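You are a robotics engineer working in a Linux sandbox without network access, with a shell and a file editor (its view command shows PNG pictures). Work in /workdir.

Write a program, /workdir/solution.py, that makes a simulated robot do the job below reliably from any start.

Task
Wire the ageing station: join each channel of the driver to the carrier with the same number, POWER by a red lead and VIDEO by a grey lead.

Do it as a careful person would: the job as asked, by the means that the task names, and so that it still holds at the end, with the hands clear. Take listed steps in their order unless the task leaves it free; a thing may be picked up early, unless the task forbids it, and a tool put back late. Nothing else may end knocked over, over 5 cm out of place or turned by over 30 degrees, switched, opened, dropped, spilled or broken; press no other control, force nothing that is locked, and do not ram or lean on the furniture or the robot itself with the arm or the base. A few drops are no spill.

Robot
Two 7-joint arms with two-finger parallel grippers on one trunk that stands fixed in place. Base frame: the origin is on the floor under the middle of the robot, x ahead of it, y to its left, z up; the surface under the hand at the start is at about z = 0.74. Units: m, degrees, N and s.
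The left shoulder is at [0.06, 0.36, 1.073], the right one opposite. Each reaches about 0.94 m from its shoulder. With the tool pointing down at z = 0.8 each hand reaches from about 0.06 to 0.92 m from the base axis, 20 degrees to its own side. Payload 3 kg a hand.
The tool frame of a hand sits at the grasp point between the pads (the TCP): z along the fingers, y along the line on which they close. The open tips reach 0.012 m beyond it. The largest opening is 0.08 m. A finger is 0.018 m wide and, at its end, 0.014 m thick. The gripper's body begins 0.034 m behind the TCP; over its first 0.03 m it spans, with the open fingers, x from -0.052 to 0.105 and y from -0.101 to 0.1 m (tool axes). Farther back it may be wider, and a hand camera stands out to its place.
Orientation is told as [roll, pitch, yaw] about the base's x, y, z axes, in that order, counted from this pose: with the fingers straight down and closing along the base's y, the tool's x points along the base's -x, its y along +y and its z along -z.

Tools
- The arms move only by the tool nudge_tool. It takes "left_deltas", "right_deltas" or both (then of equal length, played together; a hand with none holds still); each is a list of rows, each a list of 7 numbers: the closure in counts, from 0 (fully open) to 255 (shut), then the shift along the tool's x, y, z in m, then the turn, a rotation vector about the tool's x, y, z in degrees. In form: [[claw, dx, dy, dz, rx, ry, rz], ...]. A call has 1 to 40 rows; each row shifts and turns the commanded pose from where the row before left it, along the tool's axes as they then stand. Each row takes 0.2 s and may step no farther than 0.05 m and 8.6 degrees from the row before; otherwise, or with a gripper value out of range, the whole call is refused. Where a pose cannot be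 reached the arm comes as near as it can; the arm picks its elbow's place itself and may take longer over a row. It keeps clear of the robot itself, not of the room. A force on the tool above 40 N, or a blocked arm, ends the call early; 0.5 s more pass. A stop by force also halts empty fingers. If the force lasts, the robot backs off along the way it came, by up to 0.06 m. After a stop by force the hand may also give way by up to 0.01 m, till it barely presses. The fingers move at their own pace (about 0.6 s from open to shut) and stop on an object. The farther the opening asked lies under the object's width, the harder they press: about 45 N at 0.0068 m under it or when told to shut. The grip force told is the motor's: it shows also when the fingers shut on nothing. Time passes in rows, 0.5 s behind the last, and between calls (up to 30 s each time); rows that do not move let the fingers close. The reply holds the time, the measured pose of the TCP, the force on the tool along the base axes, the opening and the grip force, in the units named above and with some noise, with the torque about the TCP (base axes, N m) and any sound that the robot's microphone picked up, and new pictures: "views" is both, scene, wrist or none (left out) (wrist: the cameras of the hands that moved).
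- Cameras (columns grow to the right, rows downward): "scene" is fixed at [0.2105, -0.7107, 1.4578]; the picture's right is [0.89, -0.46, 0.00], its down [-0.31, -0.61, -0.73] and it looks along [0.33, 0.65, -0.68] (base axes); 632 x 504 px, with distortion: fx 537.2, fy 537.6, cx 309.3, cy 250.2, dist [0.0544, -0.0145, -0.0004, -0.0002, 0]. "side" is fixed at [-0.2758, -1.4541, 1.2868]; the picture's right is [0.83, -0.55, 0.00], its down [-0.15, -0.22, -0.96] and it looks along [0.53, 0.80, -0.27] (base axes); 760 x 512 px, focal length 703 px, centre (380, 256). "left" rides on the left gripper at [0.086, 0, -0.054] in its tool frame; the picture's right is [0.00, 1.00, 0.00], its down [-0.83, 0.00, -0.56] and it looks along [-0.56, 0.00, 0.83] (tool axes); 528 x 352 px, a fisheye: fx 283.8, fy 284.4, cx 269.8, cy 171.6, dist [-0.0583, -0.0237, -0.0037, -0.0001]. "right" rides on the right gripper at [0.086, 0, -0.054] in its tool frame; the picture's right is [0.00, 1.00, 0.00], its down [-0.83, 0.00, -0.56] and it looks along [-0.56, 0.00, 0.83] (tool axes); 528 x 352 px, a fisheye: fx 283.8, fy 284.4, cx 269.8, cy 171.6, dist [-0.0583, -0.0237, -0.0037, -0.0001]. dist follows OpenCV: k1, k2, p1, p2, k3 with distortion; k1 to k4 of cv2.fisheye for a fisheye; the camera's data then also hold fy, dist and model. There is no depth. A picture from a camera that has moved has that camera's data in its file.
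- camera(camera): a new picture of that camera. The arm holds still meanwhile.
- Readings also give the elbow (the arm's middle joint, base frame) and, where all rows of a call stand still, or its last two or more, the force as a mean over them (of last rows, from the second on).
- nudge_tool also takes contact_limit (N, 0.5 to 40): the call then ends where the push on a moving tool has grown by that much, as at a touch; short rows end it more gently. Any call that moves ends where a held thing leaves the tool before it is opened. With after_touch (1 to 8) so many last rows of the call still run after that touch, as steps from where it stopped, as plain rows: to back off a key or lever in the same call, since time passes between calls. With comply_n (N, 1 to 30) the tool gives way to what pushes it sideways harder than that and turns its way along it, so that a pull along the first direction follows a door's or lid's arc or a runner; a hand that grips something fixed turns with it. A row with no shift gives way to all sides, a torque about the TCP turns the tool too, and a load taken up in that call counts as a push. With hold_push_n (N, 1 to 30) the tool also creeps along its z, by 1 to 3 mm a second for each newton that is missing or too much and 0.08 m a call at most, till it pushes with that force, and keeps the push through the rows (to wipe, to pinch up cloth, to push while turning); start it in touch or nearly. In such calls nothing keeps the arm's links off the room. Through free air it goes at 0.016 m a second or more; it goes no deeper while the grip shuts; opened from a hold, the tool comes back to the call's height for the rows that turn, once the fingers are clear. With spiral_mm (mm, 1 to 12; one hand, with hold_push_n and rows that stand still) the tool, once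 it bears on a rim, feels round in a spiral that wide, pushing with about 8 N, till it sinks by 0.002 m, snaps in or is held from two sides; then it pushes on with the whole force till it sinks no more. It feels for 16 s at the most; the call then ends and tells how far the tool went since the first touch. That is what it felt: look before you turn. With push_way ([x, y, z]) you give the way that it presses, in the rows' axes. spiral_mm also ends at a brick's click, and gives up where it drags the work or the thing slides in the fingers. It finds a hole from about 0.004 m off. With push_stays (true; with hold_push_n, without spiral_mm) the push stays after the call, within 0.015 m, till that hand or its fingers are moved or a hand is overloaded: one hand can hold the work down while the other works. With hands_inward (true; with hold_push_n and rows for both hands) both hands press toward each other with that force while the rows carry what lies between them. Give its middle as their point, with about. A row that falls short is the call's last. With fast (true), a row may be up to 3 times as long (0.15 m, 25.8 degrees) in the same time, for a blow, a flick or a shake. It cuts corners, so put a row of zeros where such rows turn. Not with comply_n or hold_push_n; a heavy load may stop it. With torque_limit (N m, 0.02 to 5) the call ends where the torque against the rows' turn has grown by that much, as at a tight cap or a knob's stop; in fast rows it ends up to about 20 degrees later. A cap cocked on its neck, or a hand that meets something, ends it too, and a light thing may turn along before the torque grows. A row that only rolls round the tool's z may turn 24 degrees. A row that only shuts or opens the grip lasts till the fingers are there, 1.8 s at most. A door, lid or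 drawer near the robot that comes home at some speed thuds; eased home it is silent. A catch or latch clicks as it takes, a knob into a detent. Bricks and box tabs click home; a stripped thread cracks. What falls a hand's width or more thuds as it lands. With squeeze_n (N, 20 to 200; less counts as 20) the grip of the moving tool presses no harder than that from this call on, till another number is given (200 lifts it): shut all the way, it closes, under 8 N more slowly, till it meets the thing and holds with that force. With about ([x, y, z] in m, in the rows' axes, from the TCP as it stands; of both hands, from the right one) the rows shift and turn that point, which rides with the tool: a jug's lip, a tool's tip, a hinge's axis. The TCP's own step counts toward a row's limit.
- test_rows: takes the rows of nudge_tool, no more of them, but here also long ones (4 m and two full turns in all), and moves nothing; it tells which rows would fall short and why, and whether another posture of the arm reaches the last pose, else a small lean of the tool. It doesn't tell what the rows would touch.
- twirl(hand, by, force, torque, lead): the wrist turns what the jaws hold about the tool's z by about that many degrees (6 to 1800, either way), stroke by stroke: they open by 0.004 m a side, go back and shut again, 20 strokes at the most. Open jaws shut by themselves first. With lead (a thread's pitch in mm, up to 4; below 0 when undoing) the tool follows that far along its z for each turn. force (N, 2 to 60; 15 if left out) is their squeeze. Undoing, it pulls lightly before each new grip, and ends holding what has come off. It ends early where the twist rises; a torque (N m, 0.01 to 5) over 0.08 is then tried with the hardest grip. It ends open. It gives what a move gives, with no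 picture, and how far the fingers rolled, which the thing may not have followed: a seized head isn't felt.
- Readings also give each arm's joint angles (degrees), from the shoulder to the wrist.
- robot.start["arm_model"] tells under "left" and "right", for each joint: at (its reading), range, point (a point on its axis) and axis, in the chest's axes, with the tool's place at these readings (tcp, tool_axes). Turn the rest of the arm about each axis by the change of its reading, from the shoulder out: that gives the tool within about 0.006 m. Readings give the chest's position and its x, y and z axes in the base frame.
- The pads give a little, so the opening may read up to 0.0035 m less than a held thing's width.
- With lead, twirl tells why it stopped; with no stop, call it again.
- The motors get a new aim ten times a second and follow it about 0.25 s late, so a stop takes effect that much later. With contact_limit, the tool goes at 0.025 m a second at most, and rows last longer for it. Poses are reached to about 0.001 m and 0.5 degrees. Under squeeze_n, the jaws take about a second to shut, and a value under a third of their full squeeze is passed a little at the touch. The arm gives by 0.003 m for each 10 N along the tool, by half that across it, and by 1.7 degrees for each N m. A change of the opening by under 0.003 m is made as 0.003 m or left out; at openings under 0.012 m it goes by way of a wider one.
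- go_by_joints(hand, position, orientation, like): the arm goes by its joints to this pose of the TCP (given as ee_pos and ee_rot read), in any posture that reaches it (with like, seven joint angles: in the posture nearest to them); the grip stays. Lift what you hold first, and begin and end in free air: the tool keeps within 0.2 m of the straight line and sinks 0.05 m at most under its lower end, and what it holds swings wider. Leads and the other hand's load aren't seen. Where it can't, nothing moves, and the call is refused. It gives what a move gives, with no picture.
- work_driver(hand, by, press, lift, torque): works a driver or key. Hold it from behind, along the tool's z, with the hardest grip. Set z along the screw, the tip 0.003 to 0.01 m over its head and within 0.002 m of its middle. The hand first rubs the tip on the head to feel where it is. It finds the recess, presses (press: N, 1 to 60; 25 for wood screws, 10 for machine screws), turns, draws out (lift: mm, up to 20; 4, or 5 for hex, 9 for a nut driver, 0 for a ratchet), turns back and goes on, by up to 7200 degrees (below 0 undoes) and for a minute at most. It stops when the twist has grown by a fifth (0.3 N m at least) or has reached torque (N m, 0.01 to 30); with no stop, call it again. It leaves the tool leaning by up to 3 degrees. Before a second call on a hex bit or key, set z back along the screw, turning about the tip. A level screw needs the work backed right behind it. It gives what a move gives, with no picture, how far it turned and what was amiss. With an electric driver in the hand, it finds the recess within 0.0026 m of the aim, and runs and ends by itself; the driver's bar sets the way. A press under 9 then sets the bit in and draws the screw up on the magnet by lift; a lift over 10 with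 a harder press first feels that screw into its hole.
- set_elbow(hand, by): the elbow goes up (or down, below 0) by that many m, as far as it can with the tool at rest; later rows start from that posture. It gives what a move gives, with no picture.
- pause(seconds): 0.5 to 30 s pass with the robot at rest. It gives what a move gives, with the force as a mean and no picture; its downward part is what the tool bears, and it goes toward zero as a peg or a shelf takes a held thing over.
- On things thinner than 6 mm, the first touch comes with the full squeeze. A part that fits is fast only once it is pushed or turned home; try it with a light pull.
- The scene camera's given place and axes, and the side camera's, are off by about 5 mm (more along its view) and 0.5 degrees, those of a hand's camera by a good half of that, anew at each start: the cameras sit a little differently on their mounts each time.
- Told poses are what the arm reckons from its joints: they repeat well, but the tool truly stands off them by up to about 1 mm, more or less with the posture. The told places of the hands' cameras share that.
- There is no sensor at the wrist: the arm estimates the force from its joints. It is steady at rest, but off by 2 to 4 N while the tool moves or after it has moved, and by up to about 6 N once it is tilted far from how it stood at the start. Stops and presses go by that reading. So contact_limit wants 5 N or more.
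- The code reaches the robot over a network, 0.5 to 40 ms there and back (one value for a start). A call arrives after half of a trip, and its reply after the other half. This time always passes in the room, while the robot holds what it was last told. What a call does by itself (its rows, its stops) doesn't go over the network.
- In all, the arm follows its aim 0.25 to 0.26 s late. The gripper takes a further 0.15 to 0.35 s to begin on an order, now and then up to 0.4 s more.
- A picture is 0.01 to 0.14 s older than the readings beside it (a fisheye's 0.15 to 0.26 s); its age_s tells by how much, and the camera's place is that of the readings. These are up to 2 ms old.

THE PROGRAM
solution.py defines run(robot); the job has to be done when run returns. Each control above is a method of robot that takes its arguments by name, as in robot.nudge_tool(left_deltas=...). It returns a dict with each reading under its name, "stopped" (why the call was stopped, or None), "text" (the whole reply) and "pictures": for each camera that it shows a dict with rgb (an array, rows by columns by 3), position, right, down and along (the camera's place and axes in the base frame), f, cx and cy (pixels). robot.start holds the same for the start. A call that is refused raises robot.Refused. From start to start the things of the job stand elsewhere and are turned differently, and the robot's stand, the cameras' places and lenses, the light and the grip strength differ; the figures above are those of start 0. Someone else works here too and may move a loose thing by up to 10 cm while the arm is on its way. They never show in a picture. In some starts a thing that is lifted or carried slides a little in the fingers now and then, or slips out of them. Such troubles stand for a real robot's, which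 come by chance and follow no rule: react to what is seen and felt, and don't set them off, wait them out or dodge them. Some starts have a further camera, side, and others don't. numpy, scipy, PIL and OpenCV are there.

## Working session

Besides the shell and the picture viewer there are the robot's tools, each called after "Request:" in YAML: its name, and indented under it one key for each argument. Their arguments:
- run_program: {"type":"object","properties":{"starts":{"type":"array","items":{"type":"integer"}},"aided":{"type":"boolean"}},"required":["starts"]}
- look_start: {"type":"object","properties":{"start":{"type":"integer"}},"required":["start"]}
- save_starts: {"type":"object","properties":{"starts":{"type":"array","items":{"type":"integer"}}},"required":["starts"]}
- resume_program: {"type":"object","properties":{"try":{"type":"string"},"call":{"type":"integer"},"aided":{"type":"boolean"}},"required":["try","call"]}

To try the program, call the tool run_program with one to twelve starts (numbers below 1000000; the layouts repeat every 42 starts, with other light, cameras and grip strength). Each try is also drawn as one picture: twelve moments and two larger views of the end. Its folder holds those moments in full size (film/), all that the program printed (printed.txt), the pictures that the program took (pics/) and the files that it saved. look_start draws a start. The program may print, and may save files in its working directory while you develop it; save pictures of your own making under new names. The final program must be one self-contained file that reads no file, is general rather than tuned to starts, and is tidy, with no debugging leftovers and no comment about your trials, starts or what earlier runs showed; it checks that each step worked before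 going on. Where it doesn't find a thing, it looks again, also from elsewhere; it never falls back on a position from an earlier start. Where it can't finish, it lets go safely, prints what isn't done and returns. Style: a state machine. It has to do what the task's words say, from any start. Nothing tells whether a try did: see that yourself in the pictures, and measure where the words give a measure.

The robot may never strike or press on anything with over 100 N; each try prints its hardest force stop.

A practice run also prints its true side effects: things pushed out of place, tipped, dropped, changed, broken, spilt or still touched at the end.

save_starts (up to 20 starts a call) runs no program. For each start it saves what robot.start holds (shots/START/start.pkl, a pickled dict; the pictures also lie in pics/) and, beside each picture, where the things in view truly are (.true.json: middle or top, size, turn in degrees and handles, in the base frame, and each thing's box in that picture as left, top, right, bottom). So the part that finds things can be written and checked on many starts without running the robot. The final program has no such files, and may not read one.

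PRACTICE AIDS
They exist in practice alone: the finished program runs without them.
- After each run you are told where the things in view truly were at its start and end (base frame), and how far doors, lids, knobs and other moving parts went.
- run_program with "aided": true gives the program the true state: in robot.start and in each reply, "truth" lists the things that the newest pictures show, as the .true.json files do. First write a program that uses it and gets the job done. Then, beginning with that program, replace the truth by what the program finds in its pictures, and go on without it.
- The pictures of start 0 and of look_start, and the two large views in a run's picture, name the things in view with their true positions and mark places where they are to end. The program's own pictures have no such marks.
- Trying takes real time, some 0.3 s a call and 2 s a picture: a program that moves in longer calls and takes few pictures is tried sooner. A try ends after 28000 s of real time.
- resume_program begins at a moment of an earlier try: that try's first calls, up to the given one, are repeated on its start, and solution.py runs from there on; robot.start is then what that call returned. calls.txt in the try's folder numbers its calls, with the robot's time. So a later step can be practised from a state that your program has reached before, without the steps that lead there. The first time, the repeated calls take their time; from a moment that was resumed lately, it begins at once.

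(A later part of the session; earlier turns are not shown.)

Request:
run_program:
  starts: [0,1,2,4,5,7]

```text
start 0: the program ran to its end; ended at 1042 s after 727 calls; force stops 0; side effects: none; picture: runs/013_start0/film.png
truly, at the start (base frame, m): red lead middle [0.506, 0.325, 0.743]; red plug middle [0.612, 0.319, 0.746], turned -106.0 degrees; red plug middle [0.599, 0.275, 0.746], turned -106.0 degrees; red lead middle [0.413, 0.1, 0.743]; red plug middle [0.517, 0.081, 0.746], turned -113.0 degrees; red plug middle [0.499, 0.039, 0.746], turned -113.0 degrees; red lead middle [0.445, -0.173, 0.743]; red plug middle [0.528, -0.106, 0.746], turned -64.0 degrees; red plug middle [0.548, -0.148, 0.746], turned -63.0 degrees; red lead middle [0.438, -0.372, 0.744]; red plug middle [0.523, -0.303, 0.746], turned -58.0 degrees; red plug middle [0.533, -0.342, 0.746], turned -59.0 degrees; grey lead middle [0.489, 0.156, 0.743]; grey plug middle [0.596, 0.171, 0.746], turned -95.0 degrees; grey plug middle [0.593, 0.125, 0.746], turned -95.0 degrees; grey lead middle [0.485, -0.056, 0.743]
truly, at the end (base frame, m): red lead middle [0.506, 0.325, 0.743]; red plug middle [0.612, 0.319, 0.746], turned -106.0 degrees; red plug middle [0.599, 0.275, 0.746], turned -106.0 degrees; red lead middle [0.548, 0.138, 0.759]; red plug middle [0.629, 0.254, 0.776], turned -89.0 degrees; red plug middle [0.627, 0.034, 0.776], turned -87.0 degrees; red lead middle [0.508, -0.103, 0.762]; red plug middle [0.629, -0.085, 0.776], turned -90.0 degrees; red plug middle [0.475, -0.054, 0.754], turned -6.0 degrees; red lead middle [0.438, -0.372, 0.744]; red plug middle [0.523, -0.303, 0.746], turned -58.0 degrees; red plug middle [0.533, -0.342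, 0.746], turned -59.0 degrees; grey lead middle [0.489, 0.156, 0.743]; grey plug middle [0.596, 0.171, 0.746], turned -95.0 degrees; grey plug middle [0.593, 0.125, 0.746], turned -95.0 degrees; grey lead middle [0.533, 0.022, 0.759]
Not done: no plug in driver channel 1 VIDEO.
Not done: no plug in carrier 1 VIDEO.
Not done: no plug in driver channel 2 POWER.
Not done: no plug in carrier 2 POWER.
Not done: no plug in carrier 3 POWER.
Not done: no plug in driver channel 3 VIDEO.
Not done: no plug in carrier 3 VIDEO.
Not done: no plug in driver channel 4 POWER.
Not done: no plug in carrier 4 POWER.
Not done: no plug in driver channel 4 VIDEO.
Not done: no plug in carrier 4 VIDEO.
seated 5 {'overview': 1, 'survey': 26, 'approach': 21, 'pick': 20, 'carry': 16, 'insert': 16, 'put_down': 11, 'pull_free': 1}

start 1: the program ran to its end; ended at 1430 s after 977 calls; force stops 0; side effects: none; picture: runs/013_start1/film.png
truly, at the start (base frame, m): red lead middle [0.536, 0.269, 0.743]; red plug middle [0.619, 0.335, 0.746], turned -64.0 degrees; red plug middle [0.639, 0.293, 0.746], turned -64.0 degrees; red lead middle [0.522, 0.055, 0.743]; red plug middle [0.619, 0.098, 0.746], turned -79.0 degrees; red plug middle [0.628, 0.053, 0.746], turned -78.0 degrees; red lead middle [0.516, -0.077, 0.743]; red plug middle [0.621, -0.095, 0.746], turned -113.0 degrees; red plug middle [0.603, -0.138, 0.746], turned -113.0 degrees; red lead middle [0.472, -0.31, 0.743]; red plug middle [0.577, -0.298, 0.746], turned -96.0 degrees; red plug middle [0.572, -0.344, 0.746], turned -96.0 degrees; grey lead middle [0.525, 0.131, 0.743]; grey plug middle [0.597, 0.211, 0.746], turned -55.0 degrees; grey plug middle [0.624, 0.173, 0.746], turned -55.0 degrees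; grey lead middle [0.48, 0.011, 0.744]
truly, at the end (base frame, m): red lead middle [0.536, 0.269, 0.743]; red plug middle [0.619, 0.335, 0.746], turned -64.0 degrees; red plug middle [0.639, 0.293, 0.746], turned -64.0 degrees; red lead middle [0.526, 0.001, 0.743]; red plug middle [0.612, 0.051, 0.746], turned -64.0 degrees; red plug middle [0.626, 0.041, 0.746], turned -61.0 degrees; red lead middle [0.583, -0.162, 0.759]; red plug middle [0.678, -0.085, 0.776], turned -89.0 degrees; red plug middle [0.678, -0.241, 0.776], turned -89.0 degrees; red lead middle [0.545, -0.368, 0.753]; red plug middle [0.564, -0.284, 0.746], turned -64.0 degrees; red plug middle [0.678, -0.35, 0.776], turned -91.0 degrees; grey lead middle [0.525, 0.131, 0.743]; grey plug middle [0.597, 0.211, 0.746], turned -55.0 degrees; grey plug middle [0.624, 0.173, 0.746], turned -55.0 degrees; grey lead middle [0.583, 0.014, 0.76]
Not done: no plug in driver channel 1 POWER.
Not done: no plug in carrier 1 POWER.
Not done: no plug in driver channel 1 VIDEO.
Not done: no plug in carrier 1 VIDEO.
Not done: no plug in driver channel 2 POWER.
Not done: no plug in carrier 2 POWER.
Not done: no plug in driver channel 4 POWER.
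Not done: no plug in driver channel 4 VIDEO.
Not done: no plug in carrier 4 VIDEO.
seated 7 {'overview': 5, 'survey': 43, 'approach': 19, 'pick': 15, 'carry': 15, 'insert': 15, 'pull_free': 4, 'put_down': 8}

start 2: the program ran to its end; ended at 865 s after 595 calls; force stops 0; side effects: none; picture: runs/013_start2/film.png
truly, at the start (base frame, m): red lead middle [0.524, 0.139, 0.743]; red plug middle [0.612, 0.195, 0.746], turned -75.0 degrees; red plug middle [0.631, 0.153, 0.746], turned -70.0 degrees; red lead middle [0.458, 0.018, 0.743]; red plug middle [0.56, -0.009, 0.746], turned -118.0 degrees; red plug middle [0.539, -0.05, 0.746], turned -118.0 degrees; red lead middle [0.48, -0.22, 0.743]; red plug middle [0.578, -0.18, 0.746], turned -81.0 degrees; red plug middle [0.586, -0.225, 0.746], turned -81.0 degrees; red lead middle [0.449, -0.449, 0.743]; red plug middle [0.539, -0.394, 0.746], turned -71.0 degrees; red plug middle [0.554, -0.437, 0.746], turned -71.0 degrees; grey lead middle [0.49, 0.119, 0.744]; grey plug middle [0.597, 0.112, 0.746], turned -109.0 degrees; grey plug middle [0.585, 0.065, 0.746], turned -104.0 degrees; grey lead middle [0.532, -0.088, 0.743]
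truly, at the end (base frame, m): red lead middle [0.524, 0.139, 0.743]; red plug middle [0.612, 0.195, 0.746], turned -75.0 degrees; red plug middle [0.631, 0.153, 0.746], turned -70.0 degrees; red lead middle [0.458, 0.018, 0.743]; red plug middle [0.56, -0.009, 0.746], turned -118.0 degrees; red plug middle [0.539, -0.05, 0.746], turned -118.0 degrees; red lead middle [0.561, -0.274, 0.753]; red plug middle [0.622, -0.182, 0.747], turned -93.0 degrees; red plug middle [0.679, -0.34, 0.776], turned -90.0 degrees; red lead middle [0.449, -0.449, 0.743]; red plug middle [0.539, -0.394, 0.746], turned -71.0 degrees; red plug middle [0.554, -0.437, 0.746], turned -71.0 degrees; grey lead middle [0.49, 0.119, 0.744]; grey plug middle [0.597, 0.112, 0.746], turned -109.0 degrees; grey plug middle [0.585, 0.065, 0.746], turned -104.0 degrees; grey lead middle [0.531, -0.088, 0.743]
Not done: no plug in driver channel 1 POWER.
Not done: no plug in carrier 1 POWER.
Not done: no plug in driver channel 1 VIDEO.
Not done: no plug in carrier 1 VIDEO.
Not done: no plug in driver channel 2 POWER.
Not done: no plug in carrier 2 POWER.
Not done: no plug in driver channel 2 VIDEO.
Not done: no plug in carrier 2 VIDEO.
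Not done: no plug in driver channel 3 POWER.
Not done: no plug in driver channel 4 POWER.
Not done: no plug in carrier 4 POWER.
Not done: no plug in driver channel 4 VIDEO.
Not done: no plug in carrier 4 VIDEO.
seated 3 {'overview': 1, 'survey': 20, 'approach': 19, 'pick': 12, 'carry': 11, 'insert': 11, 'put_down': 8, 'pull_free': 7}

start 4: the program ran to its end; ended at 1204 s after 831 calls; force stops 12, the hardest at 61 N; side effects: none; picture: runs/013_start4/film.png
truly, at the start (base frame, m): red lead middle [0.588, 0.172, 0.743]; red plug middle [0.664, 0.246, 0.746], turned -58.0 degrees; red plug middle [0.688, 0.207, 0.746], turned -60.0 degrees; red lead middle [0.556, 0.011, 0.743]; red plug middle [0.66, 0.032, 0.746], turned -92.0 degrees; red plug middle [0.659, -0.014, 0.746], turned -92.0 degrees; red lead middle [0.535, -0.129, 0.743]; red plug middle [0.641, -0.134, 0.746], turned -105.0 degrees; red plug middle [0.629, -0.178, 0.746], turned -105.0 degrees; red lead middle [0.467, -0.313, 0.743]; red plug middle [0.573, -0.318, 0.746], turned -106.0 degrees; red plug middle [0.561, -0.362, 0.746], turned -106.0 degrees; grey lead middle [0.508, 0.1, 0.744]; grey plug middle [0.609, 0.138, 0.746], turned -82.0 degrees; grey plug middle [0.615, 0.093, 0.746], turned -82.0 degrees; grey lead middle [0.556, -0.062, 0.743]
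truly, at the end (base frame, m): red lead middle [0.588, 0.172, 0.743]; red plug middle [0.664, 0.246, 0.746], turned -58.0 degrees; red plug middle [0.688, 0.207, 0.746], turned -60.0 degrees; red lead middle [0.612, -0.017, 0.769]; red plug middle [0.677, 0.089, 0.748], turned -63.0 degrees; red plug middle [0.728, -0.075, 0.776], turned -90.0 degrees; red lead middle [0.632, -0.215, 0.758]; red plug middle [0.728, -0.136, 0.776], turned -87.0 degrees; red plug middle [0.728, -0.29, 0.775], turned -89.0 degrees; red lead middle [0.639, -0.293, 0.762]; red plug middle [0.727, -0.194, 0.776], turned -93.0 degrees; red plug middle [0.728, -0.399, 0.775], turned -92.0 degrees; grey lead middle [0.508, 0.101, 0.744]; grey plug middle [0.609, 0.138, 0.746], turned -82.0 degrees; grey plug middle [0.615, 0.097, 0.746], turned -80.0 degrees; grey lead middle [0.637, -0.007, 0.761]
Not done: no plug in driver channel 1 POWER.
Not done: no plug in carrier 1 POWER.
Not done: no plug in driver channel 1 VIDEO.
Not done: no plug in carrier 1 VIDEO.
Not done: no plug in carrier 2 POWER.
seated 11 {'overview': 1, 'survey': 28, 'approach': 28, 'pick': 19, 'carry': 19, 'insert': 16, 'pull_free': 9, 'put_down': 8}

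start 5: the program ran to its end; ended at 841 s after 553 calls; force stops 2, the hardest at 40 N; side effects: none; picture: runs/013_start5/film.png
truly, at the start (base frame, m): red lead middle [0.336, 0.264, 0.74]; red plug middle [0.43, 0.314, 0.746], turned -74.0 degrees; red plug middle [0.442, 0.27, 0.746], turned -74.0 degrees; red lead middle [0.419, 0.078, 0.745]; red plug middle [0.514, 0.124, 0.746], turned -77.0 degrees; red plug middle [0.525, 0.084, 0.746], turned -75.0 degrees; red lead middle [0.412, -0.087, 0.743]; red plug middle [0.502, -0.031, 0.746], turned -71.0 degrees; red plug middle [0.517, -0.075, 0.746], turned -71.0 degrees; red lead middle [0.415, -0.263, 0.743]; red plug middle [0.513, -0.223, 0.746], turned -81.0 degrees; red plug middle [0.521, -0.268, 0.746], turned -81.0 degrees; grey lead middle [0.491, 0.114, 0.743]; grey plug middle [0.572, 0.184, 0.746], turned -64.0 degrees; grey plug middle [0.595, 0.144, 0.746], turned -61.0 degrees; grey lead middle [0.492, 0.045, 0.743]
truly, at the end (base frame, m): red lead middle [0.336, 0.264, 0.74]; red plug middle [0.43, 0.314, 0.746], turned -74.0 degrees; red plug middle [0.442, 0.27, 0.746], turned -74.0 degrees; red lead middle [0.492, 0.116, 0.753]; red plug middle [0.504, 0.246, 0.746], turned -68.0 degrees; red plug middle [0.628, 0.025, 0.776], turned -91.0 degrees; red lead middle [0.412, -0.087, 0.743]; red plug middle [0.502, -0.031, 0.746], turned -71.0 degrees; red plug middle [0.517, -0.075, 0.746], turned -71.0 degrees; red lead middle [0.415, -0.263, 0.743]; red plug middle [0.513, -0.223, 0.746], turned -81.0 degrees; red plug middle [0.521, -0.268, 0.746], turned -81.0 degrees; grey lead middle [0.492, 0.116, 0.743]; grey plug middle [0.559, 0.206, 0.746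], turned -55.0 degrees; grey plug middle [0.597, 0.145, 0.746], turned -58.0 degrees; grey lead middle [0.543, 0.154, 0.761]
Not done: no plug in driver channel 1 POWER.
Not done: no plug in carrier 1 POWER.
Not done: no plug in carrier 2 POWER.
Not done: no plug in driver channel 2 VIDEO.
Not done: no plug in carrier 2 VIDEO.
Not done: no plug in driver channel 3 POWER.
Not done: no plug in carrier 3 POWER.
Not done: no plug in driver channel 3 VIDEO.
Not done: no plug in carrier 3 VIDEO.
Not done: no plug in driver channel 4 POWER.
Not done: no plug in carrier 4 POWER.
Not done: no plug in driver channel 4 VIDEO.
Not done: no plug in carrier 4 VIDEO.
seated 3 {'overview': 1, 'survey': 16, 'approach': 15, 'pick': 13, 'carry': 13, 'insert': 13, 'put_down': 10, 'pull_free': 2}

start 7: the program ran to its end; ended at 1250 s after 903 calls; force stops 0; side effects: none; picture: runs/013_start7/film.png
truly, at the start (base frame, m): red lead middle [0.648, 0.389, 0.743]; red plug middle [0.752, 0.37, 0.746], turned -113.0 degrees; red plug middle [0.734, 0.328, 0.746], turned -113.0 degrees; red lead middle [0.637, 0.153, 0.748]; red plug middle [0.741, 0.145, 0.746], turned -107.0 degrees; red plug middle [0.728, 0.101, 0.746], turned -107.0 degrees; red lead middle [0.587, -0.134, 0.743]; red plug middle [0.653, -0.05, 0.746], turned -51.0 degrees; red plug middle [0.681, -0.086, 0.746], turned -50.0 degrees; red lead middle [0.583, -0.276, 0.743]; red plug middle [0.684, -0.253, 0.746], turned -84.0 degrees; red plug middle [0.689, -0.299, 0.746], turned -84.0 degrees; grey lead middle [0.527, 0.156, 0.743]; grey plug middle [0.611, 0.224, 0.746], turned -63.0 degrees; grey plug middle [0.631, 0.183, 0.746], turned -63.0 degrees; grey lead middle [0.601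, 0.047, 0.743]
truly, at the end (base frame, m): red lead middle [0.648, 0.389, 0.743]; red plug middle [0.752, 0.37, 0.746], turned -113.0 degrees; red plug middle [0.734, 0.328, 0.746], turned -113.0 degrees; red lead middle [0.625, 0.164, 0.746]; red plug middle [0.724, 0.205, 0.746], turned -89.0 degrees; red plug middle [0.728, 0.101, 0.746], turned -108.0 degrees; red lead middle [0.682, -0.113, 0.76]; red plug middle [0.779, -0.036, 0.776], turned -88.0 degrees; red plug middle [0.777, -0.19, 0.776], turned -90.0 degrees; red lead middle [0.604, -0.276, 0.743]; red plug middle [0.709, -0.239, 0.746], turned -70.0 degrees; red plug middle [0.704, -0.303, 0.746], turned -87.0 degrees; grey lead middle [0.527, 0.156, 0.743]; grey plug middle [0.611, 0.224, 0.746], turned -63.0 degrees; grey plug middle [0.632, 0.179, 0.746], turned -68.0 degrees; grey lead middle [0.682, 0.072, 0.759]
Not done: no plug in driver channel 1 POWER.
Not done: no plug in carrier 1 POWER.
Not done: no plug in driver channel 1 VIDEO.
Not done: no plug in carrier 1 VIDEO.
Not done: no plug in driver channel 2 POWER.
Not done: no plug in carrier 2 POWER.
Not done: no plug in driver channel 4 POWER.
Not done: no plug in carrier 4 POWER.
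Not done: no plug in driver channel 4 VIDEO.
Not done: no plug in carrier 4 VIDEO.
seated 6 {'overview': 3, 'survey': 25, 'approach': 24, 'pick': 22, 'carry': 22, 'insert': 22, 'put_down': 16, 'pull_free': 2}
```

```bash
cd /workdir; ls; ls runs | tail -10; wc -l src/*.py; cat runs/013_start0/notes.txt
```

```text
build.sh
pics
runs
shots
solution.py
src
start0
tmp
012_start3
012_start36
012_start38
012_start39
013_start0
013_start1
013_start2
013_start4
013_start5
013_start7
  137 src/a_model.py
  106 src/b_view.py
  113 src/c_hand.py
  102 src/d_rig.py
  160 src/e_survey.py
   61 src/f_cord.py
  211 src/g_grasp.py
  282 src/h_job.py
   52 src/z_dev.py
 1224 total
1-0 t0 cpu1 locate: 
1-50 t55 cpu2 calibrate: 
51-81 t87 cpu14 overview: 16+0 r(-31,389,7.0 y-15 p-1 r-3 m0.76) r(-43,345,6.9 y-16 p-1 r5 m0.77) g(-48,240,7.9 y-4 p-3 r-6 m0.72) g(-52,194,7.8 y-4 p-2 r6 m0.72) r(-126,151,6.7 y-22 p-2 r0 m0.77) r(-143,108,6.7 y-22 p-1 r-2 m0.78) g(-64,63,7.8 y15 p-2 r6 m0.74) g(-52,19,7.9 y15 p-2 r0 m0.74) r(-115,-36,6.9 y26 p-1 r-5 m0.77) r(-95,-78,7.3 y26 p0 r2 m0.77) g(-47,-129,8.1 y-10 p-2 r2 m0.75) g(-53,-169,8.1 y-15 p-2 r-4 m0.75) r(-120,-233,6.9 y32 p-1 r4 m0.78) r(-109,-272,6.8 y30 p0 r0 m0.77) g(-63,-333,7.8 y9 p-1 r-2 m0.73) g(-61,-378,8.4 y1 p-2 r11 m0.71)
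82-81 t87 cpu1 choose: left r(-143,108,6.7 y-22 p-1 r-2 m0.78) -> D1r
82-90 t112 cpu3 survey: 16+0 g(-49,240,8.9 y-4 p-3 r-11 m0.70) g(-52,194,8.6 y-4 p-3 r6 m0.71) r(-126,150,7.3 y-22 p-1 r1 m0.78) r(-144,108,7.2 y-22 p-1 r1 m0.78) g(-64,63,8.0 y15 p-2 r0 m0.75) g(-52,19,7.8 y15 p-2 r-7 m0.74) r(-115,-36,6.9 y26 p-1 r5 m0.76) r(-94,-79,7.0 y25 p1 r0 m0.76)
91-90 t112 cpu1 choose: left r(-144,108,7.2 y-22 p-1 r1 m0.78) -> D1r
91-93 t119 cpu1 approach: r(-144,109,6.6 y-22 p-1 r0 m0.81) grasp (-146.1,109.8,14.0 y-22.8 p0.0 r0.0) o22 c0.6
94-99 t126 cpu0 pick: w11.1 held (1.7,0.0,-8.0 y0.0 p0.3 r0.0)
100-102 t135 cpu0 carry: 
103-111 t144 cpu0 insert: F 2 8 11 14 0 depth -33.8 dev [0.8 0.1]
112-114 t152 cpu0 put_down: 
115-114 t152 cpu1 choose: left r(-144,108,7.2 y-22 p-1 r1 m0.78) -> D1r
115-123 t161 cpu3 survey: 16+0 g(-48,240,8.5 y-4 p-3 r-10 m0.69) g(-51,194,8.3 y-4 p-2 r4 m0.71) r(-138,139,6.9 y31 p-2 r-3 m0.79) r(-130,102,6.9 y23 p-1 r-4 m0.78) g(-64,63,7.7 y15 p-1 r-1 m0.75) g(-51,19,7.6 y15 p-2 r-7 m0.73) r(-114,-36,6.5 y25 p-1 r4 m0.77) r(-94,-79,6.9 y26 p0 r-1 m0.75)
124-123 t161 cpu1 choose: left r(-130,102,6.9 y23 p-1 r-4 m0.78) -> D1r
124-126 t169 cpu2 approach: r(-130,102,6.9 y23 p-2 r-4 m0.80) grasp (-132.6,101.4,17.0 y23.6 p0.0 r0.0) o22 c1.3
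127-132 t175 cpu0 pick: w11.1 held (0.2,0.0,-10.5 y0.0 p-0.1 r0.0)
133-135 t183 cpu0 carry: 
136-140 t188 cpu0 insert: F 2 10 13 16 14 depth -3.3 dev [-0. -0.]
141-143 t192 cpu0 release: 
144-143 t192 cpu1 choose: left r(-138,139,6.9 y31 p-2 r-3 m0.79) -> C1r
144-152 t202 cpu3 survey: 15+1 g(-48,240,7.9 y-4 p-1 r6 m0.70) g(-52,194,8.6 y-4 p-3 r-3 m0.70) r(-132,151,7.1 y54 p0 r-1 m0.79) g(-64,64,6.9 y15 p0 r-1 m0.77) g(-52,19,8.0 y15 p-2 r8 m0.73) r(-114,-36,6.7 y25 p0 r1 m0.76)
153-152 t202 cpu1 choose: left r(-132,151,7.1 y54 p0 r-1 m0.79) -> C1r
153-155 t210 cpu2 approach: r(-132,151,7.1 y54 p-1 r-1 m0.80) grasp (-134.1,149.4,14.0 y54.4 p0.0 r0.0) o22 c0.0
156-161 t217 cpu0 pick: w11.1 held (0.6,0.0,-7.3 y0.0 p0.3 r0.0)
162-164 t230 cpu0 carry: 
165-169 t235 cpu0 insert: F 2 10 14 11 12 depth -2.5 dev [-0.   0.1]
170-172 t239 cpu0 release: 
173-173 t243 cpu1 choose: right g(-52,19,8.0 y15 p-2 r8 m0.73) -> D2g
174-182 t254 cpu3 survey: 14+2 g(-51,194,7.0 y-4 p-1 r-4 m0.75) g(-64,63,8.1 y15 p-2 r1 m0.74) g(-52,19,8.3 y15 p-2 r-2 m0.73) r(-114,-36,6.9 y26 p0 r-3 m0.79) r(-94,-78,7.2 y26 p0 r-7 m0.77) g(-47,-129,8.5 y-10 p-1 r-8 m0.69) g(-54,-169,9.5 y-14 p-4 r8 m0.69)
183-182 t254 cpu1 choose: right g(-52,19,8.3 y15 p-2 r-2 m0.73) -> D2g
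183-185 t262 cpu2 approach: g(-52,19,8.1 y15 p-1 r-6 m0.81) grasp (-54.3,18.8,15.4 y15.0 p0.0 r0.0) o26 c0.0
186-191 t268 cpu0 pick: w15.1 held (2.5,0.0,-7.6 y0.0 p-1.7 r0.0)
192-194 t274 cpu0 carry: 
195-202 t282 cpu0 insert: F 1 12 18 -2 depth -35.5 dev [ 0.4 -0.1]
203-205 t287 cpu0 put_down: 
206-205 t287 cpu1 choose: right g(-52,19,8.3 y15 p-2 r-2 m0.73) -> D2g
206-214 t296 cpu3 survey: 14+2 g(-51,194,6.8 y-4 p-1 r-3 m0.75) g(-65,62,8.0 y22 p-2 r-2 m0.75) g(-67,18,7.9 y13 p-2 r-2 m0.75) r(-114,-36,6.8 y26 p0 r-4 m0.78) r(-94,-78,7.1 y26 p1 r-7 m0.78) g(-47,-129,8.9 y-10 p-4 r10 m0.71) g(-53,-169,8.9 y-14 p-3 r6 m0.71)
215-214 t296 cpu1 choose: right g(-67,18,7.9 y13 p-2 r-2 m0.75) -> D2g
215-217 t302 cpu1 approach: g(-67,19,7.8 y13 p-1 r-6 m0.81) grasp (-69.2,18.6,14.0 y13.1 p0.0 r0.0) o26 c0.0
218-223 t309 cpu0 pick: w15.1 held (2.5,0.0,-7.7 y0.0 p0.2 r0.0)
224-226 t315 cpu0 carry: 
227-234 t322 cpu0 insert: F 0 9 10 7 12 16 19 13 depth -1.8 dev [0.5 0.1]
235-237 t326 cpu0 release: 
238-238 t330 cpu1 choose: left g(-65,62,8.0 y22 p-2 r-2 m0.75) -> C2g
239-247 t340 cpu2 survey: 13+3 g(-49,240,8.5 y-4 p-2 r-7 m0.71) g(-52,194,8.3 y-4 p-2 r-9 m0.72) g(-65,63,8.3 y14 p-2 r3 m0.74) r(-115,-36,5.8 y26 p0 r-3 m0.80) r(-95,-78,7.3 y26 p1 r3 m0.76) g(-48,-129,8.0 y-10 p-2 r3 m0.76)
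248-247 t340 cpu1 choose: left g(-65,63,8.3 y14 p-2 r3 m0.74) -> C2g
248-250 t346 cpu1 approach: g(-66,63,8.2 y14 p-2 r6 m0.81) grasp (-68.0,63.3,15.5 y14.9 p0.0 r0.0) o26 c0.0
251-256 t352 cpu0 pick: w15.1 held (-0.1,0.0,-7.9 y0.0 p-2.5 r0.0)
257-259 t362 cpu0 carry: 
260-266 t369 cpu0 insert: F 0 20 2 depth -33.2 dev [ 1.6 -0.5]
     STOP 267 stopped in row 7 (left hand): the force on the tool changed by as much as was asked; the commanded pose now lies on the row's line, as far along as the tool got
267-269 t374 cpu0 put_down: 
270-269 t374 cpu1 choose: left g(-65,63,8.3 y14 p-2 r3 m0.74) -> C2g
270-278 t383 cpu3 survey: 13+3 g(-48,240,8.4 y-4 p-2 r-8 m0.72) g(-52,194,8.6 y-4 p-2 r-12 m0.70) g(-53,141,13.9 y30 p15 r1 m0.76) r(-115,-36,6.8 y25 p0 r-6 m0.78) r(-95,-78,7.5 y26 p1 r3 m0.76) g(-48,-129,8.2 y-10 p-3 r3 m0.77)
279-278 t383 cpu1 choose: left g(-53,141,13.9 y30 p15 r1 m0.76) -> C2g
279-287 t395 cpu2 survey: 13+3 g(-48,240,8.1 y-4 p-2 r6 m0.69) g(-52,194,8.9 y-5 p-3 r-3 m0.67) g(-53,141,13.5 y30 p16 r1 m0.82) r(-115,-36,6.7 y25 p0 r1 m0.76)
288-287 t395 cpu1 choose: left g(-53,141,13.5 y30 p16 r1 m0.82) -> C2g
288-290 t403 cpu2 approach: g(-54,141,13.5 y30 p16 r3 m0.84) grasp (-59.6,138.9,23.8 y38.6 p0.0 r-3.0) o24 c3.0
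291-296 t410 cpu0 pick: w15.1 held (8.3,0.0,-10.9 y0.0 p16.7 r0.0)
297-299 t417 cpu0 carry: 
300-307 t425 cpu0 insert: F 2 12 18 2 depth -35.9 dev [-1.3  0.3]
     STOP 308 stopped in row 8 (left hand): the force on the tool changed by as much as was asked; the commanded pose now lies on the row's line, as far along as the tool got
308-310 t431 cpu0 put_down: 
311-310 t431 cpu1 choose: left g(-53,141,13.5 y30 p16 r1 m0.82) -> C2g
311-319 t440 cpu2 survey: 13+3 g(-48,240,8.4 y-4 p-2 r5 m0.69) g(-52,194,8.5 y-4 p-3 r-1 m0.72) g(-56,126,24.2 y35 p10 r-3 m0.81) r(-115,-36,6.9 y25 p0 r1 m0.76)
320-319 t440 cpu1 choose: left g(-56,126,24.2 y35 p10 r-3 m0.81) -> C2g
320-322 t448 cpu4 approach: g(-56,126,24.1 y35 p11 r-7 m0.84) grasp (-63.6,121.1,32.9 y9.0 p0.0 r0.0) o37 c23.8
323-330 t463 cpu0 pull_free: g(-56,126,24.1 y35 p11 r-7 m0.84) grasp (-95.8,98.6,41.7 y35.0 p0.0 r0.0) o16 c1.8
331-330 t463 cpu1 choose: left g(-56,126,24.2 y35 p10 r-3 m0.81) -> C2g
331-339 t472 cpu2 survey: 13+3 g(-48,240,8.0 y-4 p-2 r7 m0.69) g(-52,194,8.0 y-4 p-2 r2 m0.71) g(-56,61,8.4 y3 p-3 r-1 m0.73) r(-114,-36,6.6 y25 p0 r2 m0.77)
340-339 t472 cpu1 choose: left g(-56,61,8.4 y3 p-3 r-1 m0.73) -> C2g
340-348 t482 cpu3 survey: 13+3 g(-48,240,8.6 y-4 p-2 r-5 m0.70) g(-52,194,9.1 y-4 p-3 r-10 m0.71) g(-57,61,9.1 y3 p-2 r7 m0.74) r(-115,-36,6.8 y25 p0 r-6 m0.77) r(-95,-78,7.4 y26 p1 r3 m0.76) g(-48,-129,8.6 y-10 p-2 r3 m0.76)
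349-348 t482 cpu1 choose: left g(-57,61,9.1 y3 p-2 r7 m0.74) -> C2g
349-351 t489 cpu2 approach: g(-57,62,8.7 y3 p-2 r8 m0.78) grasp (-59.8,61.6,15.9 y3.2 p0.0 r3.0) o21 c1.1
352-357 t495 cpu0 pick: w15.1 held (2.0,0.0,-8.2 y0.0 p-2.8 r0.0)
358-360 t505 cpu0 carry: 
361-367 t512 cpu0 insert: F 0 23 2 depth -34.3 dev [-1.3 -0.4]
     STOP 368 stopped in row 7 (left hand): the force on the tool changed by as much as was asked; the commanded pose now lies on the row's line, as far along as the tool got
368-370 t518 cpu0 put_down: 
371-370 t518 cpu1 choose: left g(-57,61,9.1 y3 p-2 r7 m0.74) -> C2g
371-379 t527 cpu3 survey: 13+3 g(-48,240,8.7 y-4 p-2 r-7 m0.70) g(-52,194,8.8 y-4 p-3 r-10 m0.70) g(-54,132,14.7 y31 p16 r-1 m0.77) r(-115,-36,6.8 y25 p0 r-6 m0.78) r(-95,-78,7.2 y26 p1 r3 m0.76) g(-48,-129,8.2 y-10 p-3 r2 m0.76)
380-379 t527 cpu1 choose: left g(-54,132,14.7 y31 p16 r-1 m0.77) -> C2g
380-388 t538 cpu2 survey: 13+3 g(-48,240,8.3 y-4 p-2 r8 m0.69) g(-52,194,8.5 y-4 p-2 r5 m0.73) g(-53,132,14.6 y31 p18 r-1 m0.81) r(-115,-36,7.0 y25 p0 r1 m0.76)
389-388 t538 cpu1 choose: left g(-53,132,14.6 y31 p18 r-1 m0.81) -> C2g
389-391 t545 cpu3 approach: g(-53,132,14.5 y31 p19 r0 m0.85) grasp (-57.8,132.5,21.6 y31.4 p-7.0 r-9.0) o21 c4.8
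392-397 t551 cpu0 pick: w15.1 held (4.6,0.0,-7.9 y0.0 p25.5 r0.0)
398-400 t558 cpu0 carry: 
401-407 t565 cpu0 insert: F 1 15 1 depth -36.3 dev [-1.2 -1.4]
     STOP 408 stopped in row 7 (left hand): the force on the tool changed by as much as was asked; the commanded pose now lies on the row's line, as far along as the tool got
408-410 t570 cpu0 put_down: 
411-410 t570 cpu1 choose: left g(-53,132,14.6 y31 p18 r-1 m0.81) -> C2g
411-419 t580 cpu2 survey: 13+3 g(-48,240,8.1 y-4 p-2 r6 m0.70) g(-52,194,8.4 y-5 p-3 r0 m0.71) g(-54,134,13.0 y29 p14 r-3 m0.80) r(-114,-36,6.6 y25 p-1 r0 m0.76)
420-419 t580 cpu1 choose: left g(-54,134,13.0 y29 p14 r-3 m0.80) -> C2g
420-422 t586 cpu2 approach: g(-54,134,12.9 y29 p15 r-5 m0.84) grasp (-58.5,133.9,21.5 y29.0 p-7.0 r-6.0) o21 c2.7
423-428 t593 cpu0 pick: w15.1 held (2.6,0.0,-10.1 y0.0 p22.4 r0.0)
429-431 t600 cpu0 carry: 
432-438 t606 cpu0 insert: F 2 7 4 9 12 15 12 depth -3.0 dev [-0.3  0.8]
439-441 t610 cpu0 release: 
442-442 t614 cpu0 choose: right r(-114,-36,6.6 y25 p-1 r0 m0.76) -> D3r
443-452 t625 cpu2 survey: 12+4 r(-115,-36,7.2 y26 p-1 r-2 m0.79) r(-94,-78,7.5 y26 p0 r-4 m0.78) g(-47,-129,8.5 y-10 p-3 r0 m0.72) g(-53,-169,8.6 y-15 p-2 r-6 m0.70) r(-119,-232,7.1 y31 p-1 r2 m0.78)
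453-452 t625 cpu0 choose: right r(-115,-36,7.2 y26 p-1 r-2 m0.79) -> D3r
453-455 t632 cpu1 approach: r(-115,-36,7.1 y25 p-1 r-4 m0.82) grasp (-117.4,-36.8,14.0 y33.9 p0.0 r-3.0) o25 c1.2
456-461 t638 cpu0 pick: w11.1 held (1.3,0.0,-7.7 y0.0 p0.0 r0.0)
462-464 t646 cpu0 carry: 
465-469 t650 cpu0 insert: F 1 8 10 10 10 depth -3.0 dev [ 0.5 -0.2]
470-472 t654 cpu0 release: 
473-472 t654 cpu1 choose: right r(-94,-78,7.5 y26 p0 r-4 m0.78) -> C3r
473-481 t663 cpu2 survey: 11+5 r(-93,-80,7.5 y31 p0 r-2 m0.77) g(-47,-129,8.8 y-10 p-3 r4 m0.70) g(-53,-169,8.5 y-14 p-2 r0 m0.70) r(-119,-233,6.8 y31 p0 r5 m0.77) r(-109,-272,7.0 y30 p-1 r1 m0.75)
482-481 t663 cpu0 choose: right r(-93,-80,7.5 y31 p0 r-2 m0.77) -> C3r
482-484 t669 cpu1 approach: r(-93,-80,7.7 y31 p0 r-6 m0.81) grasp (-95.8,-80.9,17.0 y31.5 p0.0 r-3.0) o22 c1.9
485-490 t675 cpu0 pick: w11.1 held (2.0,0.0,-10.5 y0.0 p-0.1 r0.0)
491-493 t684 cpu0 carry: 
494-502 t693 cpu0 insert: F 2 8 12 17 -1 depth -35.0 dev [ 0.2 -0.9]
503-505 t701 cpu0 put_down: 
506-505 t701 cpu1 choose: right r(-93,-80,7.5 y31 p0 r-2 m0.77) -> C3r
506-514 t710 cpu2 survey: 11+5 r(-89,-72,7.7 y7 p1 r0 m0.75) g(-45,-127,8.2 y-24 p-2 r-1 m0.74) g(-54,-168,8.4 y-21 p-2 r1 m0.70) r(-119,-233,7.0 y31 p0 r5 m0.77) r(-109,-272,6.9 y30 p0 r1 m0.75)
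515-514 t710 cpu1 choose: right r(-89,-72,7.7 y7 p1 r0 m0.75) -> C3r
515-517 t716 cpu1 approach: r(-89,-72,7.5 y7 p1 r-3 m0.80) grasp (-92.1,-70.1,14.0 y-0.9 p0.0 r0.0) o25 c1.3
518-523 t724 cpu0 pick: w11.1 held (2.6,0.0,-7.7 y0.0 p0.0 r0.0)
524-526 t733 cpu0 carry: 
527-535 t742 cpu0 insert: F 0 7 12 16 -0 depth -35.9 dev [ 0.2 -0.7]
536-538 t750 cpu0 put_down: 
539-538 t750 cpu1 choose: right r(-89,-72,7.7 y7 p1 r0 m0.75) -> C3r
539-547 t759 cpu2 survey: 11+5 r(-68,-63,8.0 y6 p1 r0 m0.76) g(-43,-125,8.4 y-34 p-2 r-3 m0.73) g(-55,-167,8.6 y-30 p-2 r-3 m0.72) r(-119,-233,6.7 y31 p0 r4 m0.77) r(-109,-272,6.8 y30 p-1 r1 m0.76)
548-547 t759 cpu1 choose: right r(-68,-63,8.0 y6 p1 r0 m0.76) -> C3r
548-550 t765 cpu2 approach: r(-68,-63,7.4 y6 p1 r-4 m0.80) grasp (-72.0,-62.5,15.4 y-19.5 p-7.0 r-3.0) o32 c4.5
551-556 t773 cpu0 pick: w11.1 held (2.0,0.0,-8.6 y0.0 p5.5 r0.0)
557-559 t782 cpu0 carry: 
560-566 t789 cpu0 insert: F 0 16 -2 depth -34.6 dev [ 0.3 -1.1]
567-569 t798 cpu0 put_down: 
570-569 t798 cpu0 choose: right r(-68,-63,8.0 y6 p1 r0 m0.76) -> C3r
570-578 t807 cpu2 survey: 11+5 r(-42,-45,8.0 y24 p1 r-2 m0.77) g(-41,-125,7.7 y-37 p-2 r-1 m0.74) g(-56,-165,8.1 y-36 p-2 r-2 m0.73) r(-119,-232,7.2 y31 p0 r4 m0.77)
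579-578 t807 cpu0 choose: right r(-42,-45,8.0 y24 p1 r-2 m0.77) -> C3r
579-581 t813 cpu2 approach: r(-42,-45,7.6 y24 p1 r-5 m0.81) grasp (-49.3,-52.4,16.6 y24.5 p-14.0 r3.0) o22 c5.2
582-587 t820 cpu0 pick: w11.1 held (5.9,0.0,-11.1 y0.0 p13.8 r0.0)
588-590 t830 cpu0 carry: 
591-597 t837 cpu0 insert: F 2 15 -1 depth -35.0 dev [ 0.9 -2. ]
598-601 t851 cpu0 put_down: 
602-601 t851 cpu1 choose: right r(-42,-45,8.0 y24 p1 r-2 m0.77) -> C3r
602-610 t859 cpu2 survey: 11+5 r(-166,33,8.4 y71 p2 r-3 m0.79) g(-42,-125,8.3 y-35 p-2 r-2 m0.77) g(-57,-164,8.4 y-31 p-2 r-3 m0.74) r(-119,-232,7.6 y31 p-1 r2 m0.77)
611-610 t859 cpu0 choose: right r(-166,33,8.4 y71 p2 r-3 m0.79) -> C3r
611-619 t869 cpu2 survey: 11+5 g(-51,194,7.4 y-5 p-1 r-3 m0.71) r(-166,33,8.2 y71 p4 r2 m0.78) g(-42,-125,8.2 y-36 p-4 r-5 m0.75) g(-57,-164,8.5 y-31 p-4 r4 m0.72)
620-619 t869 cpu1 choose: right r(-166,33,8.2 y71 p4 r2 m0.78) -> C3r
620-622 t877 cpu1 approach: r(-166,33,8.2 y71 p4 r2 m0.81) grasp (-167.5,31.2,15.5 y72.0 p0.0 r0.0) o22 c0.0
623-628 t884 cpu0 pick: w11.1 held (2.2,0.0,-8.3 y0.0 p4.1 r0.0)
629-631 t898 cpu0 carry: 
632-640 t907 cpu0 insert: F 2 8 12 16 -1 depth -35.8 dev [-1.4 -0.4]
641-643 t921 cpu0 put_down: 
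644-643 t921 cpu1 choose: right r(-166,33,8.2 y71 p4 r2 m0.78) -> C3r
644-653 t932 cpu2 survey: 11+5 g(-51,194,7.3 y-5 p-2 r-3 m0.71) r(-172,13,12.3 y65 p19 r7 m0.72) g(-43,-126,8.4 y-28 p-3 r-4 m0.73) g(-58,-164,8.7 y-31 p-4 r5 m0.71)
654-653 t932 cpu1 choose: right r(-172,13,12.3 y65 p19 r7 m0.72) -> C3r
654-656 t940 cpu1 approach: r(-172,13,12.8 y65 p18 r9 m0.70) grasp (-173.4,11.8,20.1 y65.6 p0.0 r0.0) o22 c0.0
657-662 t947 cpu0 pick: w21.6 held (2.2,0.0,-8.3 y0.0 p4.1 r0.0)
663-662 t947 cpu1 choose: right r(-172,13,12.3 y65 p19 r7 m0.72) -> C3r
663-671 t958 cpu2 survey: 11+5 g(-50,194,6.5 y-4 p-1 r0 m0.69) r(-172,12,12.6 y-112 p-17 r20 m0.71) g(-43,-125,8.5 y-28 p-4 r0 m0.72) g(-57,-164,8.3 y-31 p-3 r-6 m0.72)
672-671 t958 cpu1 choose: right r(-172,12,12.6 y-112 p-17 r20 m0.71) -> C3r
672-674 t966 cpu1 approach: r(-172,12,12.5 y-113 p-18 r24 m0.72) grasp (-170.5,18.3,19.8 y-113.6 p0.0 r0.0) o22 c0.6
675-680 t974 cpu0 pick: w21.6 held (2.2,0.0,-8.3 y0.0 p4.1 r0.0)
681-680 t974 cpu1 choose: right r(-172,12,12.6 y-112 p-17 r20 m0.71) -> C3r
681-689 t985 cpu2 survey: 11+5 g(-51,194,6.6 y-4 p-1 r0 m0.71) r(-172,12,12.6 y-113 p-19 r22 m0.71) g(-42,-126,8.4 y-28 p-4 r-2 m0.73) g(-57,-164,8.1 y-31 p-3 r-6 m0.71)
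690-689 t985 cpu1 choose: right r(-172,12,12.6 y-113 p-19 r22 m0.71) -> C3r
690-692 t992 cpu1 approach: r(-172,12,12.6 y-113 p-20 r25 m0.75) grasp (-171.2,15.9,19.8 y-113.8 p-7.0 r0.0) o22 c0.8
693-698 t1000 cpu0 pick: w21.6 held (2.2,0.0,-8.3 y0.0 p4.1 r0.0)
699-698 t1000 cpu1 choose: right r(-172,12,12.6 y-113 p-19 r22 m0.71) -> C3r
699-707 t1011 cpu2 survey: 11+5 g(-51,194,7.0 y-4 p-1 r0 m0.71) r(-172,13,13.2 y-111 p-20 r24 m0.69) g(-42,-126,8.4 y-28 p-4 r-5 m0.74) g(-57,-164,8.3 y-31 p-3 r-6 m0.70)
708-707 t1011 cpu0 choose: right r(-172,13,13.2 y-111 p-20 r24 m0.69) -> C3r
708-710 t1018 cpu1 approach: r(-172,13,13.2 y-111 p-20 r27 m0.73) grasp (-169.9,19.2,20.5 y-111.9 p0.0 r0.0) o22 c0.6
711-716 t1026 cpu0 pick: w22.4 held (2.2,0.0,-8.3 y0.0 p4.1 r0.0)
717-716 t1026 cpu1 choose: right r(-172,13,13.2 y-111 p-20 r24 m0.69) -> C3r
717-726 t1037 cpu2 survey: 11+5 g(-51,194,7.3 y-5 p-2 r0 m0.71) r(-167,14,15.2 y-103 p-26 r15 m0.68) g(-42,-126,8.2 y-28 p-3 r-6 m0.75) g(-58,-164,8.3 y-31 p-3 r-7 m0.71)
727-726 t1037 cpu0 choose: right r(-172,13,13.2 y-111 p-20 r24 m0.69) -> C3r
727-727 t1042 cpu0 finish: 
```

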